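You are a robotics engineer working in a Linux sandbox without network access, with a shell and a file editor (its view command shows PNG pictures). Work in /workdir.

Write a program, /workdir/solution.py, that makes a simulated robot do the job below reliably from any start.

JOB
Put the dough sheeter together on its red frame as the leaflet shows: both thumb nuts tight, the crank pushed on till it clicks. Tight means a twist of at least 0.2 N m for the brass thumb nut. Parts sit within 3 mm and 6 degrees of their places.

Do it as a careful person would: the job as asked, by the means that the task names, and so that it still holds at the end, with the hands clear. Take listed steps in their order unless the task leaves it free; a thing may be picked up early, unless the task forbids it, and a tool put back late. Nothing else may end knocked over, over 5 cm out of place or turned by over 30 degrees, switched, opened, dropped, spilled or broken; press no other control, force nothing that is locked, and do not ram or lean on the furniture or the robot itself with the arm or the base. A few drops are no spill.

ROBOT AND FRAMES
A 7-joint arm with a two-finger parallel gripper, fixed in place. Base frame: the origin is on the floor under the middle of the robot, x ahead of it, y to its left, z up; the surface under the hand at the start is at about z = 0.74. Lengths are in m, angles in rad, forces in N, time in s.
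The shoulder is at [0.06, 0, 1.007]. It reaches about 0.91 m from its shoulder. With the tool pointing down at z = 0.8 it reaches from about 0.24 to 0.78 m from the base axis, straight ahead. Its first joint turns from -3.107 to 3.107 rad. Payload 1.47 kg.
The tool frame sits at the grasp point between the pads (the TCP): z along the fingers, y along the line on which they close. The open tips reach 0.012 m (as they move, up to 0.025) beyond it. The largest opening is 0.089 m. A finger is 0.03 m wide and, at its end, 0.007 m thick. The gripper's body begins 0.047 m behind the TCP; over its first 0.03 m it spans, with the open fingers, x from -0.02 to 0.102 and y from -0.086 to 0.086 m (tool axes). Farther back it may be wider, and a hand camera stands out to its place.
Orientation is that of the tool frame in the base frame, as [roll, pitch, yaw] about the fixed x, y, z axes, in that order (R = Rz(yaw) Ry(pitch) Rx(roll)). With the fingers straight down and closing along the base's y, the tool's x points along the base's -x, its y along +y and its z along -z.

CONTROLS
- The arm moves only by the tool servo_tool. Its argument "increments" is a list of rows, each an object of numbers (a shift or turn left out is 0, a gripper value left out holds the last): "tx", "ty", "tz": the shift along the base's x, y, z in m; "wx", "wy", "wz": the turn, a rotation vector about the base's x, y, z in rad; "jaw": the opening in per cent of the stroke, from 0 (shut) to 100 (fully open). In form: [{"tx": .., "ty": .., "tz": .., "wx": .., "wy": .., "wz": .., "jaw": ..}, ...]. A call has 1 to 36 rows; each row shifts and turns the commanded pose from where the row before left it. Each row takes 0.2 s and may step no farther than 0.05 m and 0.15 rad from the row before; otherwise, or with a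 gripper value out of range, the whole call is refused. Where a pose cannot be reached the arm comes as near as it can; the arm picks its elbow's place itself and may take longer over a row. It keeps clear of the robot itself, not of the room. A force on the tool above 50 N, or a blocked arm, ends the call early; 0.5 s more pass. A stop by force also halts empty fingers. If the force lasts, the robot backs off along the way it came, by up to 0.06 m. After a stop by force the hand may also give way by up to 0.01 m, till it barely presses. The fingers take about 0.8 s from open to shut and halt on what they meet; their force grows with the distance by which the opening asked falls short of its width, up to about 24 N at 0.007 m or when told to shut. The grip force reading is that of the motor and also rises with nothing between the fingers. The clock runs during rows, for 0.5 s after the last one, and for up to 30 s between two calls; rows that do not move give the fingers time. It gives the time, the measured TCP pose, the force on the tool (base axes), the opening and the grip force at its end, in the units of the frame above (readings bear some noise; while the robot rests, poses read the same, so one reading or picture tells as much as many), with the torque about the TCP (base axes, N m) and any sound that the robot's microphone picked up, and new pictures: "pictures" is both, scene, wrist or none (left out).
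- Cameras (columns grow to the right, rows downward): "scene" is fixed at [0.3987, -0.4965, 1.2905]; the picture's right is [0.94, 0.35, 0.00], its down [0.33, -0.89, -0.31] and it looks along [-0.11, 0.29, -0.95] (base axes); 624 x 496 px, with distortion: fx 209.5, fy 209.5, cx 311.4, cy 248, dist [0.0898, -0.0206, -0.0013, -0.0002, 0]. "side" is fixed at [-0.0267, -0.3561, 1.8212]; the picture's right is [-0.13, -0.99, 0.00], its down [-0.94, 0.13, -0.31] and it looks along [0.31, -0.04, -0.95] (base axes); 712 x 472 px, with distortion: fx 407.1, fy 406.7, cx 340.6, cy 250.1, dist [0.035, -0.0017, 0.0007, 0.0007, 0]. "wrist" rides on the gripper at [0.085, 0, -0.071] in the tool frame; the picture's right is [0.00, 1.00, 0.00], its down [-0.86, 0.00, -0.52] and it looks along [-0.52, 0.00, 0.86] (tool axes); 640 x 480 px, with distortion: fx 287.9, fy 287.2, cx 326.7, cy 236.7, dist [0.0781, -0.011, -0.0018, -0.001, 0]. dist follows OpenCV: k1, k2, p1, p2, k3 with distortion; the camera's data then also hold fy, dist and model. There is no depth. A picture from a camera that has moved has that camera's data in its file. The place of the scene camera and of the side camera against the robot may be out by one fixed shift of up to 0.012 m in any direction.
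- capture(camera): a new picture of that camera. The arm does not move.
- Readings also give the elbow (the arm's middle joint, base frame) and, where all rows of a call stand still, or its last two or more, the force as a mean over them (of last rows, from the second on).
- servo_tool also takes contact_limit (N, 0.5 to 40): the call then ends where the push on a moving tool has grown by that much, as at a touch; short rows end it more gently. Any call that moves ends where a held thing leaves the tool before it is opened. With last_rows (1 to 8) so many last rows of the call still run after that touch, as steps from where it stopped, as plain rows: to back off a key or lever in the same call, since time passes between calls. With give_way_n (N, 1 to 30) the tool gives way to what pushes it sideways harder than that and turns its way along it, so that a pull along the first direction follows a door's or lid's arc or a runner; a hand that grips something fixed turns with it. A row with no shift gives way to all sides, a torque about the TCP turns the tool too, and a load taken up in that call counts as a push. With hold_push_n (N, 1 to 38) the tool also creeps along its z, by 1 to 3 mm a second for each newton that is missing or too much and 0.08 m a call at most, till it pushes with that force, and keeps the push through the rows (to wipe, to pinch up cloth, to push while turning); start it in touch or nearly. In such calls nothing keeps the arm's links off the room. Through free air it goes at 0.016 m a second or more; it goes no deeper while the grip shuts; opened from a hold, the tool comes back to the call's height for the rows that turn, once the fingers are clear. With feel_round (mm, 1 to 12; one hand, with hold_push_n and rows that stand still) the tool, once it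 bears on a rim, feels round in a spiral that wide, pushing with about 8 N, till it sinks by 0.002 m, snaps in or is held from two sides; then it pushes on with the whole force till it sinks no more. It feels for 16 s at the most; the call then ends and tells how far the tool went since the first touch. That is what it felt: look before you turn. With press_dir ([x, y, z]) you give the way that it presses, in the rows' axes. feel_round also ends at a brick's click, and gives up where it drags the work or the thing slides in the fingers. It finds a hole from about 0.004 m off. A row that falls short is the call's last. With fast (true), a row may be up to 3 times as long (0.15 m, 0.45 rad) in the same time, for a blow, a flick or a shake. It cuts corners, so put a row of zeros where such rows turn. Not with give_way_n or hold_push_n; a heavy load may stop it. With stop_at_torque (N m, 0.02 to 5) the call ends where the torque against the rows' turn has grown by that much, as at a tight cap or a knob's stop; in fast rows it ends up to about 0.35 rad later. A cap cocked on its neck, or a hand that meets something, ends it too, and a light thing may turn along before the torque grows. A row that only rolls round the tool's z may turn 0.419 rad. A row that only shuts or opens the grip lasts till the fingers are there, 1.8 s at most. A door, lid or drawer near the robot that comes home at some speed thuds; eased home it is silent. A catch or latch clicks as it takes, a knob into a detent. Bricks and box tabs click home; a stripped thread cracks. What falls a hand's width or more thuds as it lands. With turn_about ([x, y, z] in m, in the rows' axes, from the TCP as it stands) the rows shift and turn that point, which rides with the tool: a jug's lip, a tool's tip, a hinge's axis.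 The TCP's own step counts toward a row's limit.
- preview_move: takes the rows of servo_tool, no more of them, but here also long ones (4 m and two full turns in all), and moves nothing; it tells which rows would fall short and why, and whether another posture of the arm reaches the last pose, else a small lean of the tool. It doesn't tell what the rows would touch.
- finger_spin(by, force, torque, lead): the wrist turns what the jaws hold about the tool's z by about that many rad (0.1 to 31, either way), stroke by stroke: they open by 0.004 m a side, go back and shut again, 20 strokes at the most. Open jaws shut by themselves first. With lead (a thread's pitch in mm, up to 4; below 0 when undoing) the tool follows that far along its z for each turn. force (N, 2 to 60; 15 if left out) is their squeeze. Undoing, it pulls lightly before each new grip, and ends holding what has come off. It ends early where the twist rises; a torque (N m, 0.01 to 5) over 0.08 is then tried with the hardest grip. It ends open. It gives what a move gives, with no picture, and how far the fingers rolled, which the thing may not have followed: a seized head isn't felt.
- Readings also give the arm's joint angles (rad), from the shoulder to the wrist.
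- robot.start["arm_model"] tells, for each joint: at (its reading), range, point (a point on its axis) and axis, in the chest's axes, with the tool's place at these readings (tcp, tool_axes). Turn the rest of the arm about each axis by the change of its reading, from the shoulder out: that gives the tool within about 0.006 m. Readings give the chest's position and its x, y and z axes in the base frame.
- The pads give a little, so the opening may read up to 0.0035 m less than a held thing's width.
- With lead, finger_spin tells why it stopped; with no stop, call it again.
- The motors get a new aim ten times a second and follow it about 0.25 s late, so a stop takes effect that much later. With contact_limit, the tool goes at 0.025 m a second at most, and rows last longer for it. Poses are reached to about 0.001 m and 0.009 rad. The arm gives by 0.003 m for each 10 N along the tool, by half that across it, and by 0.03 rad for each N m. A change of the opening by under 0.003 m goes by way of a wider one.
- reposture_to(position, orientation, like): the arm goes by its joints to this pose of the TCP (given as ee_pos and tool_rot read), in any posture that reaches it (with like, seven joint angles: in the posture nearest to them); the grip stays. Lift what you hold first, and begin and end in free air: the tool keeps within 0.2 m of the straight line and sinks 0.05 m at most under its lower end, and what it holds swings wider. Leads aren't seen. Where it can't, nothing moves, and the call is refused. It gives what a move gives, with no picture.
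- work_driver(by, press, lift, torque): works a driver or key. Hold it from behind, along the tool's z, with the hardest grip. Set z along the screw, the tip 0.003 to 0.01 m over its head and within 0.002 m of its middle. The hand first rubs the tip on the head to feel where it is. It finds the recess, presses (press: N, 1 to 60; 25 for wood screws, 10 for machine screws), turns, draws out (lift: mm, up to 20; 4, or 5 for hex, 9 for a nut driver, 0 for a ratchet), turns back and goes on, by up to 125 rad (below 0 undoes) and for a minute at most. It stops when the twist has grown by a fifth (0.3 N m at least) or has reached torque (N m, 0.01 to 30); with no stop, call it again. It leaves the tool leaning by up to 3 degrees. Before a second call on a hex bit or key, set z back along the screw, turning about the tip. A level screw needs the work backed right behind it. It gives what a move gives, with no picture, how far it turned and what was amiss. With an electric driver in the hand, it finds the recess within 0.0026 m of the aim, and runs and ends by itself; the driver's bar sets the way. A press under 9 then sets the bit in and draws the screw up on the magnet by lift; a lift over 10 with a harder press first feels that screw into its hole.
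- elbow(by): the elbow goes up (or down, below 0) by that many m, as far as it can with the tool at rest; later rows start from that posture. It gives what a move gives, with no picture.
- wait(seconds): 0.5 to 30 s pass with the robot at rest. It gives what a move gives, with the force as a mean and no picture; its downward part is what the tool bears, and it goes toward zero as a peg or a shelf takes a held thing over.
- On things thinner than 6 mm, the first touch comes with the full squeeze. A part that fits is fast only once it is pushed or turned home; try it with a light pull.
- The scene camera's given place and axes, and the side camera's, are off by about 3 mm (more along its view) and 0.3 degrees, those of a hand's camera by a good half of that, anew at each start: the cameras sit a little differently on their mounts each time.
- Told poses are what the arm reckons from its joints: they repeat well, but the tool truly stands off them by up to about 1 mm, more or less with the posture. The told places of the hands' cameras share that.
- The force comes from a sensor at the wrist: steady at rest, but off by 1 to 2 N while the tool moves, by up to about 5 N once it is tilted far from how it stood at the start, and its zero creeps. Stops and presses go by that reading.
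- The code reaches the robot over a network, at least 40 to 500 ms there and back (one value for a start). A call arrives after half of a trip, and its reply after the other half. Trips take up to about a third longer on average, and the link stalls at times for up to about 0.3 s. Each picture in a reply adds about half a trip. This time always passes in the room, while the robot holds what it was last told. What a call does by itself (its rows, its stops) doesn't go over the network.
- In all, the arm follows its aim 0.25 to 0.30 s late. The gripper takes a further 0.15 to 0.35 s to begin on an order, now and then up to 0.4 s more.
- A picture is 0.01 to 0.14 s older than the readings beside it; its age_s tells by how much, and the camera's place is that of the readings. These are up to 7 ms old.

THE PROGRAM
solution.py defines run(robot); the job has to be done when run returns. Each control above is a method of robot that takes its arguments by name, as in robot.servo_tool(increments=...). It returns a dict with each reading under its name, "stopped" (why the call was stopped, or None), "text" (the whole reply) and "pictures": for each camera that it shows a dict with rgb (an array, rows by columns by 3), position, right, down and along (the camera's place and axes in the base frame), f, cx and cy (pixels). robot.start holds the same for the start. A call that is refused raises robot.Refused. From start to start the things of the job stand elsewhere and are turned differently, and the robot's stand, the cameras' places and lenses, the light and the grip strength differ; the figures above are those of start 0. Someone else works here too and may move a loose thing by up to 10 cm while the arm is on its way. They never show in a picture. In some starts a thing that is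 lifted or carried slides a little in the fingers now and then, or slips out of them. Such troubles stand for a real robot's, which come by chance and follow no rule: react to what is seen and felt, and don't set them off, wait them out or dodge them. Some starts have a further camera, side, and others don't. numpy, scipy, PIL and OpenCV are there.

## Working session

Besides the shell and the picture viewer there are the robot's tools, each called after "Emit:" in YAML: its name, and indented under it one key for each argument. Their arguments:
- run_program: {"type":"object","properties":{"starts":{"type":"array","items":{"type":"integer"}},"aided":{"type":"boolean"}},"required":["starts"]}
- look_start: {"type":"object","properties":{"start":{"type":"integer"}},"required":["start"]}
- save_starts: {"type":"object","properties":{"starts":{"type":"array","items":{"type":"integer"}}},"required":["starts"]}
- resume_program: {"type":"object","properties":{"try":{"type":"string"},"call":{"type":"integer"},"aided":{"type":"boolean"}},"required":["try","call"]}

Start 0 reads:
t: 0.0
ee_pos: [0.4754, -0.1889, 1.003]
tool_rot: [3.141, 0.0, -3.14]
wrist_force: [0.0, 0.0, 0.0]
ft_torque: [0.0, 0.0, 0.0]
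gripper_width: 0.0889
finger_force: 0.0
joint angles: [-0.447, -0.065, 0.019, 2.009, 0.002, 1.197, 2.712]
elbow: [0.09, -0.0131, 1.3031]
chest position: [0.0, -0.0, 1.0071]
chest axes: [[1.0, 0.0004, 0.0], [-0.0004, 1.0, 0.0], [0.0, 0.0, 1.0]]
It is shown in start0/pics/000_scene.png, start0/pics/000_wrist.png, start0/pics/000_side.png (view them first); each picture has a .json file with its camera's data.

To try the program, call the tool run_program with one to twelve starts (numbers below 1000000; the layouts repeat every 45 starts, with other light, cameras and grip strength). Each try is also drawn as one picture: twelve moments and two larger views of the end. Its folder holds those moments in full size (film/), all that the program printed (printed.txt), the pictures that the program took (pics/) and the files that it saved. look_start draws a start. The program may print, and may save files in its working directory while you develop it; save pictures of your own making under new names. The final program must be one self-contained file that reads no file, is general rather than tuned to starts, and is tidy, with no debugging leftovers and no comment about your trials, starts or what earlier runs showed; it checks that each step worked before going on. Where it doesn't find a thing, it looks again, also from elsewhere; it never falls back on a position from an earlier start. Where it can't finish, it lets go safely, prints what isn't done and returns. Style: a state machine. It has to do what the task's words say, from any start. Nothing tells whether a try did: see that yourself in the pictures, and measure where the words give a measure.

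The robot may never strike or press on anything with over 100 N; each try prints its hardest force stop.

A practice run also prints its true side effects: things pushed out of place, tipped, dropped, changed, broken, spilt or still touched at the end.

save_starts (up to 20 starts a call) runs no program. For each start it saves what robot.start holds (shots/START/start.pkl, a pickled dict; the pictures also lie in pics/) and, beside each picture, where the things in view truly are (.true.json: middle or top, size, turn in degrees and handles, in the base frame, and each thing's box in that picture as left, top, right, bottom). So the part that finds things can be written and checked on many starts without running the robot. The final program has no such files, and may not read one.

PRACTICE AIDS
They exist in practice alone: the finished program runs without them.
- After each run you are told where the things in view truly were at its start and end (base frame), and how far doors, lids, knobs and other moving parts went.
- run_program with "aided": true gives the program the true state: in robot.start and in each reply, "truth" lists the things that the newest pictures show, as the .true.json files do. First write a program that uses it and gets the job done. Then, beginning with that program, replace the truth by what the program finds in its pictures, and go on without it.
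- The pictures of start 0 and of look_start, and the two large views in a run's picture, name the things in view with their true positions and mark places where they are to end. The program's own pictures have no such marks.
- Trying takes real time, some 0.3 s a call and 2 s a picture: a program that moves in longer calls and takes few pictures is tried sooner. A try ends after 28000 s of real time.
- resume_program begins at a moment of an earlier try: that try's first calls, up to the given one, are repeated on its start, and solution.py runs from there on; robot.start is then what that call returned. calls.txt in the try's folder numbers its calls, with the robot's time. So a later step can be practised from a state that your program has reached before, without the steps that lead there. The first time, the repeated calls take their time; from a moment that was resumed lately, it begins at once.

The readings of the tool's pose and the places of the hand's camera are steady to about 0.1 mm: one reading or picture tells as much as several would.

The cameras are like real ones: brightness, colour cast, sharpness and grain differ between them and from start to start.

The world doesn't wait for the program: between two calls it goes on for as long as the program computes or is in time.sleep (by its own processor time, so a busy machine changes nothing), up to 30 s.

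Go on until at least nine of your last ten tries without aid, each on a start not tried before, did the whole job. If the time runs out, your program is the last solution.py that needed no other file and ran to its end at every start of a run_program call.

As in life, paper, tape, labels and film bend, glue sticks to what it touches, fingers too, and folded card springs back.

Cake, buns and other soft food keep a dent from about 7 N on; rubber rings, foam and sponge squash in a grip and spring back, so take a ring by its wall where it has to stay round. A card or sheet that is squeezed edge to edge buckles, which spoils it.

```bash
cd /workdir; ls -laR . | head -50; cat start0/pics/*.json; nproc; free -g; python3 -V; pip list 2>/dev/null
```

```text
.:
total 16
drwxr-xr-x  4 agent agent 4096 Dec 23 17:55 .
drwxr-xr-x 22 root  root  4096 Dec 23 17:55 ..
drwxr-xr-x  2 agent agent 4096 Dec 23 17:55 pics
drwxr-xr-x  3 agent agent 4096 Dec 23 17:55 start0

./pics:
total 8
drwxr-xr-x 2 agent agent 4096 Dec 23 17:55 .
drwxr-xr-x 4 agent agent 4096 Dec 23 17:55 ..

./start0:
total 12
drwxr-xr-x 3 agent agent 4096 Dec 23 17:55 .
drwxr-xr-x 4 agent agent 4096 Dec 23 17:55 ..
drwxr-xr-x 2 agent agent 4096 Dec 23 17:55 pics

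./start0/pics:
total 1528
drwxr-xr-x 2 agent agent   4096 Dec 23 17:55 .
drwxr-xr-x 3 agent agent   4096 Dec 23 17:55 ..
-rw-r--r-- 1 agent agent    278 Jan  1  1970 000_scene.json
-rw-r--r-- 1 agent agent 509135 Jan  1  1970 000_scene.png
-rw-r--r-- 1 agent agent    276 Jan  1  1970 000_side.json
-rw-r--r-- 1 agent agent 572798 Jan  1  1970 000_side.png
-rw-r--r-- 1 agent agent    273 Jan  1  1970 000_wrist.json
-rw-r--r-- 1 agent agent 456602 Jan  1  1970 000_wrist.png
{"position": [0.3987, -0.4965, 1.2905], "right": [0.9369, 0.3496, 0.0], "down": [0.3323, -0.8905, -0.3107], "along": [-0.1086, 0.2911, -0.9505], "f": 209.5, "cx": 311.4, "cy": 248.0, "fy": 209.5, "dist": [0.0898, -0.0206, -0.0013, -0.0002, 0], "model": "radial", "age_s": 0.084}{"position": [-0.0267, -0.3561, 1.8212], "right": [-0.1321, -0.9912, 0.0], "down": [-0.9417, 0.1255, -0.3121], "along": [0.3094, -0.0412, -0.95], "f": 407.1, "cx": 340.6, "cy": 250.1, "fy": 406.7, "dist": [0.035, -0.0017, 0.0007, 0.0007, 0], "model": "radial", "age_s": 0.095}{"position": [0.391, -0.1883, 1.0735], "right": [-0.0022, 1.0, 0.0001], "down": [0.8563, 0.0019, 0.5165], "along": [0.5165, 0.0012, -0.8563], "f": 287.9, "cx": 326.7, "cy": 236.7, "fy": 287.2, "dist": [0.0781, -0.011, -0.0018, -0.001, 0], "model": "radial", "age_s": 0.038}2
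               total        used        free      shared  buff/cache   available
Mem:               3           0           3           0           0           3
Swap:              0           0           0
Python 3.13.15
```

View /workdir/start0/pics/000_scene.png

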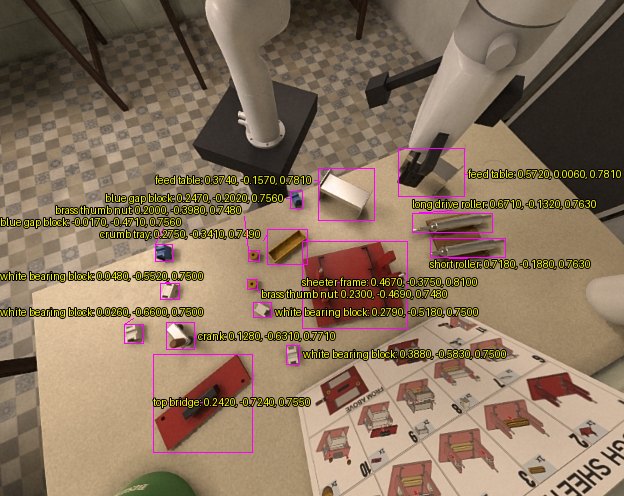

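View /workdir/start0/pics/000_wrist.png

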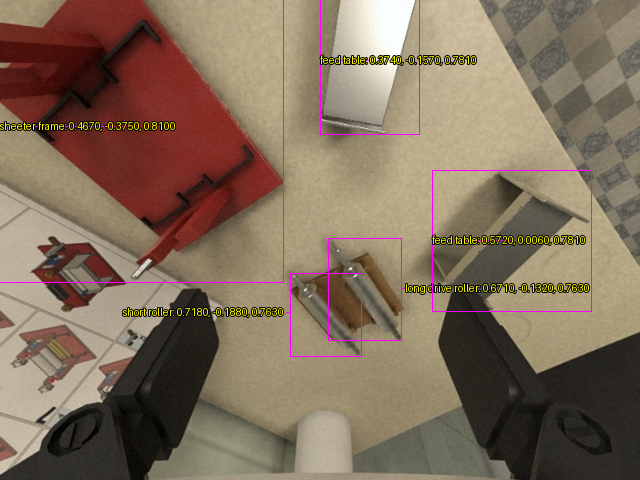

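View /workdir/start0/pics/000_side.png

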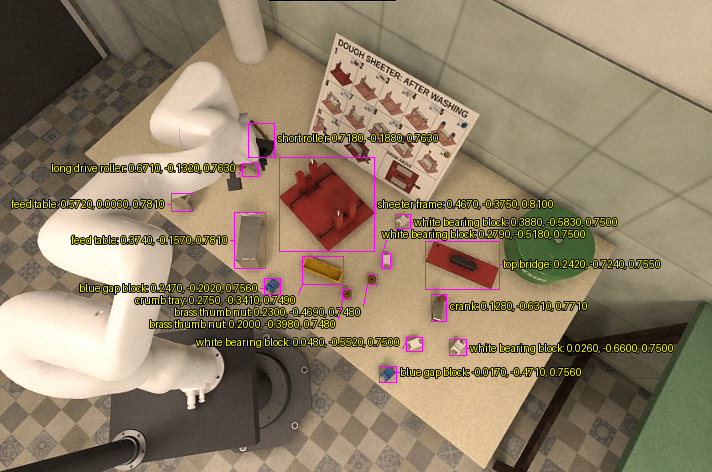

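Emit:
save_starts:
  starts: [0,1,2,3,4,5,6,7,8,9,10,11,12,13,14,15,16,17,18,19]

```text
shots/0: start.pkl, pics/000_scene.true.json, pics/000_wrist.true.json, pics/000_side.true.json
shots/1: start.pkl, pics/000_scene.true.json, pics/000_wrist.true.json, pics/000_side.true.json
shots/2: start.pkl, pics/000_scene.true.json, pics/000_wrist.true.json, pics/000_side.true.json
shots/3: start.pkl, pics/000_scene.true.json, pics/000_wrist.true.json, pics/000_side.true.json
shots/4: start.pkl, 
shots/5: start.pkl, 
shots/6: start.pkl, pics/000_scene.true.json, pics/000_wrist.true.json, pics/000_side.true.json
shots/7: start.pkl, pics/000_scene.true.json, pics/000_wrist.true.json, pics/000_side.true.json
shots/8: start.pkl, pics/000_scene.true.json, pics/000_wrist.true.json, pics/000_side.true.json
shots/9: start.pkl, pics/000_scene.true.json, pics/000_wrist.true.json, pics/000_side.true.json
shots/10: start.pkl, pics/000_scene.true.json, pics/000_wrist.true.json, pics/000_side.true.json
shots/11: start.pkl, pics/000_scene.true.json, pics/000_wrist.true.json, pics/000_side.true.json
shots/12: start.pkl, pics/000_scene.true.json, pics/000_wrist.true.json, pics/000_side.true.json
shots/13: start.pkl, pics/000_scene.true.json, pics/000_wrist.true.json, pics/000_side.true.json
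shots/14: start.pkl, pics/000_scene.true.json, pics/000_wrist.true.json, pics/000_side.true.json
shots/15: start.pkl, pics/000_scene.true.json, pics/000_wrist.true.json, pics/000_side.true.json
shots/16: start.pkl, pics/000_scene.true.json, pics/000_wrist.true.json, pics/000_side.true.json
shots/17: start.pkl, pics/000_scene.true.json, pics/000_wrist.true.json, pics/000_side.true.json
shots/18: start.pkl, pics/000_scene.true.json, pics/000_wrist.true.json, pics/000_side.true.json
shots/19: start.pkl, pics/000_scene.true.json, pics/000_wrist.true.json, pics/000_side.true.json
```

Emit:
look_start:
  start: 1

```text
t: 0.0
ee_pos: [0.3961, -0.0531, 1.1009]
tool_rot: [-3.14, 0.0, -3.138]
wrist_force: [0.0, 0.0, 0.0]
ft_torque: [0.0, 0.0, 0.0]
gripper_width: 0.0887
finger_force: 0.1
joint angles: [-1.393, -0.796, 0.775, 2.058, 0.527, 1.693, 2.419]
elbow: [0.0641, 0.187, 1.2391]
chest position: [-0.0, -0.0, 1.0069]
chest axes: [[1.0, 0.0, 0.0], [0.0, 1.0, 0.0], [0.0, 0.0, 1.0]]
pictures: runs/002_start1/pics/000_scene.png, runs/002_start1/pics/000_wrist.png, runs/002_start1/pics/000_side.png
```

```bash
cd /workdir; ls -R shots/0 shots/4 runs; cat shots/0/pics/000_scene.true.json; echo; python3 -c "
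import pickle
d=pickle.load(open('shots/0/start.pkl','rb'))
for k,v in d.items():
    if k=='pictures':
        for c,p in v.items(): print(c,{a:(b if a!='rgb' else b.shape) for a,b in p.items()})
    else: print(k,repr(v))
import numpy,scipy,cv2,PIL
print(numpy.__version__,scipy.__version__,cv2.__version__,PIL.__version__)
"; python3 -c "help('modules')" 2>/dev/null | tail -80; which gcc g++ cc
```

```text
runs:
002_start1

runs/002_start1:
pics

runs/002_start1/pics:
000_scene.json
000_scene.png
000_side.json
000_side.png
000_wrist.json
000_wrist.png

shots/0:
pics
start.pkl

shots/0/pics:
000_scene.json
000_scene.png
000_scene.true.json
000_side.json
000_side.png
000_side.true.json
000_wrist.json
000_wrist.png
000_wrist.true.json

shots/4:
pics
start.pkl

shots/4/pics:
000_scene.json
000_scene.png
000_side.json
000_side.png
000_wrist.json
000_wrist.png
{"time_s": 0.0, "things": [{"name": "sheeter frame", "centre": [0.467, -0.375, 0.81], "size": [0.22, 0.176, 0.14], "yaw": -147.0, "tilt": 0, "foot_top_z": [0.74, 0.88], "box": [302, 241, 407, 328]}, {"name": "crumb tray", "centre": [0.275, -0.341, 0.749], "size": [0.111, 0.035, 0.018], "yaw": 60.0, "tilt": 0, "foot_top_z": [0.74, 0.758], "box": [267, 229, 307, 264]}, {"name": "long drive roller", "centre": [0.671, -0.132, 0.763], "size": [0.03, 0.03, 0.21], "yaw": -59.0, "tilt": 90, "foot_top_z": [0.747, 0.779], "box": [412, 213, 492, 232]}, {"name": "short roller", "centre": [0.718, -0.188, 0.763], "size": [0.03, 0.03, 0.188], "yaw": -59.0, "tilt": 90, "foot_top_z": [0.747, 0.779], "box": [430, 238, 505, 257]}, {"name": "white bearing block", "centre": [0.388, -0.583, 0.75], "size": [0.021, 0.034, 0.02], "yaw": 32.0, "tilt": 0, "foot_top_z": [0.74, 0.76], "box": [286, 345, 299, 364]}, {"name": "white bearing block", "centre":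 [0.279, -0.518, 0.75], "size": [0.021, 0.034, 0.02], "yaw": -100.0, "tilt": 180, "foot_top_z": [0.74, 0.76], "box": [253, 302, 271, 317]}, {"name": "blue gap block", "centre": [0.247, -0.202, 0.756], "size": [0.021, 0.034, 0.032], "yaw": 46.0, "tilt": 0, "foot_top_z": [0.74, 0.771], "box": [290, 191, 302, 208]}, {"name": "feed table", "centre": [0.374, -0.157, 0.781], "size": [0.13, 0.054, 0.082], "yaw": 170.0, "tilt": 0, "foot_top_z": [0.74, 0.822], "box": [318, 168, 374, 220]}, {"name": "white bearing block", "centre": [0.026, -0.66, 0.75], "size": [0.021, 0.034, 0.02], "yaw": 41.0, "tilt": 0, "foot_top_z": [0.74, 0.76], "box": [124, 324, 143, 343]}, {"name": "white bearing block", "centre": [0.048, -0.552, 0.75], "size": [0.021, 0.034, 0.02], "yaw": -166.0, "tilt": 180, "foot_top_z": [0.74, 0.76], "box": [160, 283, 179, 299]}, {"name": "blue gap block", "centre": [-0.017, -0.471, 0.756], "size": [0.021, 0.034, 0.032], "yaw": 35.0, "tilt": 0, "foot_top_z": [0.74, 0.771], "box": [155, 244, 172, 261]}, {"name": "feed table", "centre": [0.572, 0.006, 0.781], "size": [0.13, 0.054, 0.082], "yaw": -25.0, "tilt": 0, "foot_top_z": [0.74, 0.822], "box": [398, 148, 464, 196]}, {"name": "top bridge", "centre": [0.242, -0.724, 0.755], "size": [0.188, 0.064, 0.03], "yaw": -122.0, "tilt": 0, "foot_top_z": [0.74, 0.77], "box": [153, 354, 252, 452]}, {"name": "brass thumb nut", "centre": [0.23, -0.469, 0.748], "size": [0.026, 0.026, 0.017], "yaw": -41.0, "tilt": 0, "foot_top_z": [0.74, 0.757], "box": [247, 279, 257, 289]}, {"name": "brass thumb nut", "centre": [0.2, -0.398, 0.748], "size": [0.026, 0.026, 0.017], "yaw": -47.0, "tilt": 0, "foot_top_z": [0.74, 0.757], "box": [248, 250, 259, 261]}, {"name": "crank", "centre": [0.128, -0.631, 0.771], "size": [0.062, 0.022, 0.062], "yaw":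 -21.0, "tilt": 0, "foot_top_z": [0.74, 0.802], "box": [166, 322, 194, 349]}]}
stopped None
text 't: 0.0\nee_pos: [0.4754, -0.1889, 1.003]\ntool_rot: [3.141, 0.0, -3.14]\nwrist_force: [0.0, 0.0, 0.0]\nft_torque: [0.0, 0.0, 0.0]\ngripper_width: 0.0889\nfinger_force: 0.0\njoint angles: [-0.447, -0.065, 0.019, 2.009, 0.002, 1.197, 2.712]\nelbow: [0.09, -0.0131, 1.3031]\nchest position: [0.0, -0.0, 1.0071]\nchest axes: [[1.0, 0.0004, 0.0], [-0.0004, 1.0, 0.0], [0.0, 0.0, 1.0]]'
t 0.0
ee_pos [0.4754, -0.1889, 1.003]
tool_rot [3.141, 0.0, -3.14]
wrist_force [0.0, 0.0, 0.0]
ft_torque [0.0, 0.0, 0.0]
gripper_width 0.0889
finger_force 0.0
joint angles [-0.447, -0.065, 0.019, 2.009, 0.002, 1.197, 2.712]
elbow [0.09, -0.0131, 1.3031]
chest position [0.0, -0.0, 1.0071]
chest axes [[1.0, 0.0004, 0.0], [-0.0004, 1.0, 0.0], [0.0, 0.0, 1.0]]
scene {'position': array([ 0.3987, -0.4965,  1.2905]), 'right': array([0.9369, 0.3496, 0.    ]), 'down': array([ 0.3323, -0.8905, -0.3107]), 'along': array([-0.1086,  0.2911, -0.9505]), 'f': 209.5, 'cx': 311.4, 'cy': 248.0, 'fy': 209.5, 'dist': array([ 0.0898, -0.0206, -0.0013, -0.0002,  0.    ]), 'model': 'radial', 'age_s': 0.084, 'rgb': (496, 624, 3)}
wrist {'position': array([ 0.391 , -0.1883,  1.0735]), 'right': array([-2.2e-03,  1.0e+00,  1.0e-04]), 'down': array([0.8563, 0.0019, 0.5165]), 'along': array([ 0.5165,  0.0012, -0.8563]), 'f': 287.9, 'cx': 326.7, 'cy': 236.7, 'fy': 287.2, 'dist': array([ 0.0781, -0.011 , -0.0018, -0.001 ,  0.    ]), 'model': 'radial', 'age_s': 0.038, 'rgb': (480, 640, 3)}
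side {'position': array([-0.0267, -0.3561,  1.8212]), 'right': array([-0.1321, -0.9912,  0.    ]), 'down': array([-0.9417,  0.1255, -0.3121]), 'along': array([ 0.3094, -0.0412, -0.95  ]), 'f': 407.1, 'cx': 340.6, 'cy': 250.1, 'fy': 406.7, 'dist': array([ 0.035 , -0.0017,  0.0007,  0.0007,  0.    ]), 'model': 'radial', 'age_s': 0.095, 'rgb': (472, 712, 3)}
arm_model {'at': [-0.44628, -0.06545, 0.0185, 2.00975, 0.0014, 1.19782, 2.71224], 'range': [[-3.05433, 3.05433], [-2.02458, 2.05949], [-3.05433, 3.05433], [-0.05236, 3.15905], [-3.05433, 3.05433], [-1.65806, 3.10669], [-3.05433, 3.05433]], 'point': [[0.06, 0.0, 0.0], [0.06, 0.0, 0.0], [0.0427, 0.0083, 0.2924], [0.0904, -0.0135, 0.2958], [0.4062, -0.1576, 0.243], [0.4062, -0.1576, 0.243], [0.4753, -0.1891, 0.1459]], 'axis': [[0.0, 0.0, 1.0], [0.4316, 0.9021, 0.0], [-0.0589, 0.0282, 0.9979], [0.415, 0.9098, -0.0012], [0.8469, -0.3868, -0.3649], [0.4154, 0.9096, 0.0001], [-0.0004, 0.0003, -1.0]], 'slides': [False, False, False, False, False, False, False], 'tcp': [0.4753, -0.1891, -0.0039], 'tool_axes': [[-1.0, -0.0009, 0.0004], [-0.0009, 1.0, 0.0003], [-0.0004, 0.0003, -1.0]]}
2.3.5 1.16.1 4.12.0 12.3.0
__future__          _string             fileinput           resource
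__hello__           _strptime           fnmatch             rlcompleter
__phello__          _struct             fractions           robot_link
_abc                _suggestions        fsspec              runpy
_aix_support        _symtable           ftplib              sched
_android_support    _sysconfig          functools           scipy
_apple_support      _sysconfigdata__linux_x86_64-linux-gnu gc                  secrets
_ast                _testbuffer         genericpath         select
_asyncio            _testcapi           getopt              selectors
_bisect             _testclinic         getpass             shelve
_blake2             _testclinic_limited gettext             shlex
_bz2                _testexternalinspection glfw                shutil
_codecs             _testimportmultiple glob                signal
_codecs_cn          _testinternalcapi   graphlib            site
_codecs_hk          _testlimitedcapi    grp                 smtplib
_codecs_iso2022     _testmultiphase     gzip                socket
_codecs_jp          _testsinglephase    hashlib             socketserver
_codecs_kr          _thread             heapq               sqlite3
_codecs_tw          _threading_local    hmac                sre_compile
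_collections        _tokenize           html                sre_constants
_collections_abc    _tracemalloc        http                sre_parse
_colorize           _typing             idlelib             ssl
_compat_pickle      _uuid               imaplib             stat
_compression        _warnings           importlib           statistics
_contextvars        _weakref            importlib_resources string
_csv                _weakrefset         inspect             stringprep
_ctypes             _xxtestfuzz         io                  struct
_ctypes_test        _zoneinfo           ipaddress           subprocess
_curses             abc                 itertools           symtable
_curses_panel       absl                json                sys
_datetime           antigravity         keyword             sysconfig
_dbm                argparse            linecache           syslog
_decimal            array               locale              tabnanny
_elementtree        ast                 logging             tarfile
_functools          asyncio             lzma                tempfile
_gdbm               atexit              mailbox             termios
_hashlib            base64              marshal             test
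_heapq              bdb                 math                textwrap
_imp                binascii            mimetypes           this
_interpchannels     bisect              mmap                threading
_interpqueues       builtins            modulefinder        time
_interpreters       bz2                 mujoco              timeit
_io                 cProfile            multiprocessing     tkinter
_ios_support        calendar            netrc               token
_json               cmath               ntpath              tokenize
_locale             cmd                 nturl2path          tomllib
_lsprof             code                numbers             trace
_lzma               codecs              numpy               traceback
_markupbase         codeop              opcode              tracemalloc
_md5                collections         operator            tty
_multibytecodec     colorsys            optparse            turtle
_multiprocessing    compileall          os                  turtledemo
_opcode             concurrent          pathlib             types
_opcode_metadata    configparser        pdb                 typing
_operator           contextlib          pickle              typing_extensions
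_osx_support        contextvars         pickletools         unicodedata
_pickle             copy                pkgutil             unittest
_posixshmem         copyreg             platform            urllib
_posixsubprocess    csv                 plistlib            uuid
_py_abc             ctypes              poplib              venv
_pydatetime         curses              posix               warnings
_pydecimal          cv2                 posixpath           wave
_pyio               dataclasses         pprint              weakref
_pylong             datetime            profile             webbrowser
_pyrepl             dbm                 pstats              wsgiref
_queue              decimal             pty                 xml
_random             difflib             pwd                 xmlrpc
_sha1               dis                 py_compile          xxlimited
_sha2               doctest             pyclbr              xxlimited_35
_sha3               email               pydoc               xxsubtype
_signal             encodings           pydoc_data          zipapp
_sitebuiltins       ensurepip           pyexpat             zipfile
_socket             enum                queue               zipimport
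_sqlite3            errno               quopri              zipp
_sre                etils               random              zlib
_ssl                faulthandler        re                  zoneinfo

Enter any module name to get more help.  Or, type "modules spam" to search
for modules whose name or summary contain the string "spam".
which: no gcc in (/usr/local/sbin:/usr/local/bin:/usr/sbin:/usr/bin:/sbin:/bin)
which: no g++ in (/usr/local/sbin:/usr/local/bin:/usr/sbin:/usr/bin:/sbin:/bin)
which: no cc in (/usr/local/sbin:/usr/local/bin:/usr/sbin:/usr/bin:/sbin:/bin)
```

View /workdir/runs/002_start1/pics/000_scene.png

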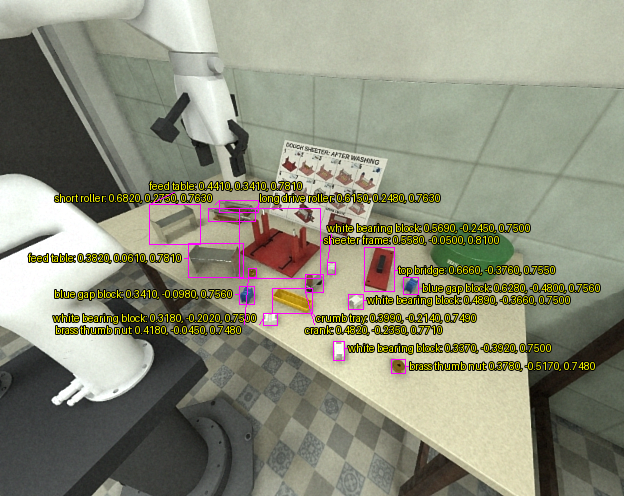

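View /workdir/runs/002_start1/pics/000_side.png

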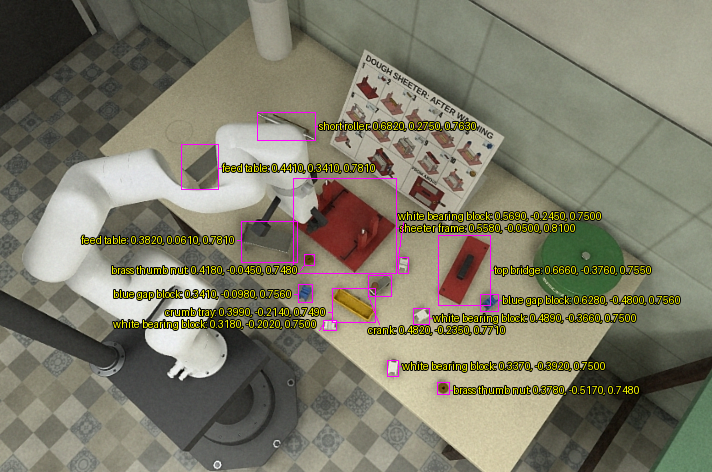

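```bash
cd /workdir; mkdir -p tmp; cat > tmp/mont.py <<'E'
import pickle,sys,numpy as np,cv2,json,os
def mont(ims,cols,w=480,h=380):
    out=[]
    for t,im in ims:
        im=cv2.resize(im,(w,h),interpolation=cv2.INTER_AREA).copy()
        cv2.putText(im,str(t),(5,20),0,0.7,(255,255,0),2)
        out.append(im)
    while len(out)%cols: out.append(np.zeros_like(out[0]))
    return np.vstack([np.hstack(out[i:i+cols]) for i in range(0,len(out),cols)])
if __name__=='__main__':
    ims=[]
    for s in range(20):
        d=pickle.load(open(f'shots/{s}/start.pkl','rb'))
        p=d['pictures']
        print(s,list(p),d['ee_pos'],d['tool_rot'],d['chest position'],p['scene']['position'],p['scene']['f'],p['scene']['rgb'].shape,p['wrist']['f'],p['wrist']['rgb'].shape,p['wrist']['dist'], p['wrist']['model'],p['scene']['model'])
        ims.append((s,p['scene']['rgb']))
    cv2.imwrite('tmp/m1.png',mont(ims[:12],4)[...,::-1])
    cv2.imwrite('tmp/m2.png',mont(ims[12:],4)[...,::-1])
E
python3 tmp/mont.py
```

```text
0 ['scene', 'wrist', 'side'] [0.4754, -0.1889, 1.003] [3.141, 0.0, -3.14] [0.0, -0.0, 1.0071] [ 0.3987 -0.4965  1.2905] 209.5 (496, 624, 3) 287.9 (480, 640, 3) [ 0.0781 -0.011  -0.0018 -0.001   0.    ] radial radial
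1 ['scene', 'wrist', 'side'] [0.3961, -0.0531, 1.1009] [-3.14, 0.0, -3.138] [-0.0, -0.0, 1.0069] [ 0.0579 -0.495   1.2944] 242.1 (496, 624, 3) 287.9 (480, 640, 3) [ 0.0781 -0.011  -0.0018 -0.001   0.    ] radial radial
2 ['scene', 'wrist', 'side'] [0.4414, -0.227, 1.0217] [3.141, 0.0, -3.141] [-0.0003, 0.0, 1.007] [0.053  0.4916 1.454 ] 217.1 (496, 624, 3) 287.9 (480, 640, 3) [ 0.0781 -0.011  -0.0018 -0.001   0.    ] radial radial
3 ['scene', 'wrist', 'side'] [0.2922, -0.3153, 1.0201] [-3.141, 0.0, -3.141] [0.0001, 0.0, 1.0071] [0.0573 0.4946 1.2951] 308.1 (496, 624, 3) 287.9 (480, 640, 3) [ 0.0781 -0.011  -0.0018 -0.001   0.    ] radial radial
4 ['scene', 'wrist', 'side'] [0.329, -0.324, 1.0682] [-3.14, 0.0, -3.14] [0.0001, 0.0, 1.0069] [0.0506 0.6419 1.4541] 221.7 (496, 624, 3) 287.9 (480, 640, 3) [ 0.0781 -0.011  -0.0018 -0.001   0.    ] radial radial
5 ['scene', 'wrist', 'side'] [0.5184, 0.0124, 1.041] [-3.14, 0.0, -3.142] [0.0001, 0.0001, 1.0071] [0.2252 0.644  1.454 ] 311.9 (496, 624, 3) 287.9 (480, 640, 3) [ 0.0781 -0.011  -0.0018 -0.001   0.    ] radial radial
6 ['scene', 'wrist', 'side'] [0.4034, -0.1298, 1.0469] [3.141, 0.0, 3.14] [0.0001, -0.0, 1.007] [0.4004 0.4934 1.293 ] 201.2 (496, 624, 3) 287.9 (480, 640, 3) [ 0.0781 -0.011  -0.0018 -0.001   0.    ] radial radial
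7 ['scene', 'wrist', 'side'] [0.376, 0.1092, 1.1021] [3.141, 0.0, -3.141] [-0.0, -0.0, 1.007] [ 0.2275 -0.6456  1.4547] 228.2 (496, 624, 3) 287.9 (480, 640, 3) [ 0.0781 -0.011  -0.0018 -0.001   0.    ] radial radial
8 ['scene', 'wrist', 'side'] [0.4226, -0.3271, 1.0418] [-3.14, 0.002, 3.138] [0.0001, 0.0001, 1.007] [0.2219 0.6423 1.454 ] 276.0 (496, 624, 3) 287.9 (480, 640, 3) [ 0.0781 -0.011  -0.0018 -0.001   0.    ] radial radial
9 ['scene', 'wrist', 'side'] [0.2809, -0.2398, 1.0775] [3.141, 0.0, 3.141] [0.0001, 0.0001, 1.0071] [0.2262 0.4946 1.2942] 227.2 (496, 624, 3) 287.9 (480, 640, 3) [ 0.0781 -0.011  -0.0018 -0.001   0.    ] radial radial
10 ['scene', 'wrist', 'side'] [0.4022, -0.2705, 1.0837] [-3.141, -0.002, -3.14] [-0.0, -0.0001, 1.0071] [0.4048 0.4943 1.4535] 286.7 (496, 624, 3) 287.9 (480, 640, 3) [ 0.0781 -0.011  -0.0018 -0.001   0.    ] radial radial
11 ['scene', 'wrist', 'side'] [0.3963, -0.0382, 1.0781] [3.142, 0.0, 3.141] [0.0001, -0.0002, 1.0072] [ 0.2282 -0.4946  1.2962] 262.6 (496, 624, 3) 287.9 (480, 640, 3) [ 0.0781 -0.011  -0.0018 -0.001   0.    ] radial radial
12 ['scene', 'wrist', 'side'] [0.3923, 0.1964, 1.0789] [3.14, 0.002, 3.14] [0.0001, 0.0, 1.007] [ 0.4056 -0.4947  1.4538] 214.4 (496, 624, 3) 287.9 (480, 640, 3) [ 0.0781 -0.011  -0.0018 -0.001   0.    ] radial radial
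13 ['scene', 'wrist', 'side'] [0.4362, -0.2568, 1.0223] [-3.141, 0.0, -3.14] [0.0, -0.0002, 1.007] [0.2275 0.4945 1.2954] 298.9 (496, 624, 3) 287.9 (480, 640, 3) [ 0.0781 -0.011  -0.0018 -0.001   0.    ] radial radial
14 ['scene', 'wrist', 'side'] [0.4656, 0.1532, 1.0153] [-3.141, 0.0, 3.142] [-0.0, 0.0, 1.007] [ 0.058  -0.6476  1.4535] 226.9 (496, 624, 3) 287.9 (480, 640, 3) [ 0.0781 -0.011  -0.0018 -0.001   0.    ] radial radial
15 ['scene', 'wrist', 'side'] [0.4197, -0.1949, 1.0436] [3.142, 0.0, -3.142] [-0.0, 0.0001, 1.0071] [0.404  0.494  1.4534] 311.7 (496, 624, 3) 287.9 (480, 640, 3) [ 0.0781 -0.011  -0.0018 -0.001   0.    ] radial radial
16 ['scene', 'wrist', 'side'] [0.4545, -0.183, 1.0073] [3.142, 0.0, 3.14] [-0.0001, -0.0001, 1.0071] [0.0565 0.6448 1.4534] 258.2 (496, 624, 3) 287.9 (480, 640, 3) [ 0.0781 -0.011  -0.0018 -0.001   0.    ] radial radial
17 ['scene', 'wrist', 'side'] [0.2027, -0.3891, 1.1011] [3.141, 0.0, -3.142] [-0.0003, -0.0, 1.0071] [0.4025 0.4915 1.4549] 263.2 (496, 624, 3) 287.9 (480, 640, 3) [ 0.0781 -0.011  -0.0018 -0.001   0.    ] radial radial
18 ['scene', 'wrist', 'side'] [0.2647, -0.3286, 1.0481] [-3.142, -0.002, 3.142] [-0.0, 0.0, 1.007] [ 0.4007 -0.6417  1.2944] 274.0 (496, 624, 3) 287.9 (480, 640, 3) [ 0.0781 -0.011  -0.0018 -0.001   0.    ] radial radial
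19 ['scene', 'wrist', 'side'] [0.2747, -0.3835, 1.0459] [-3.141, 0.0, 3.14] [-0.0001, 0.0001, 1.0071] [ 0.4043 -0.6435  1.2929] 213.2 (496, 624, 3) 287.9 (480, 640, 3) [ 0.0781 -0.011  -0.0018 -0.001   0.    ] radial radial
```

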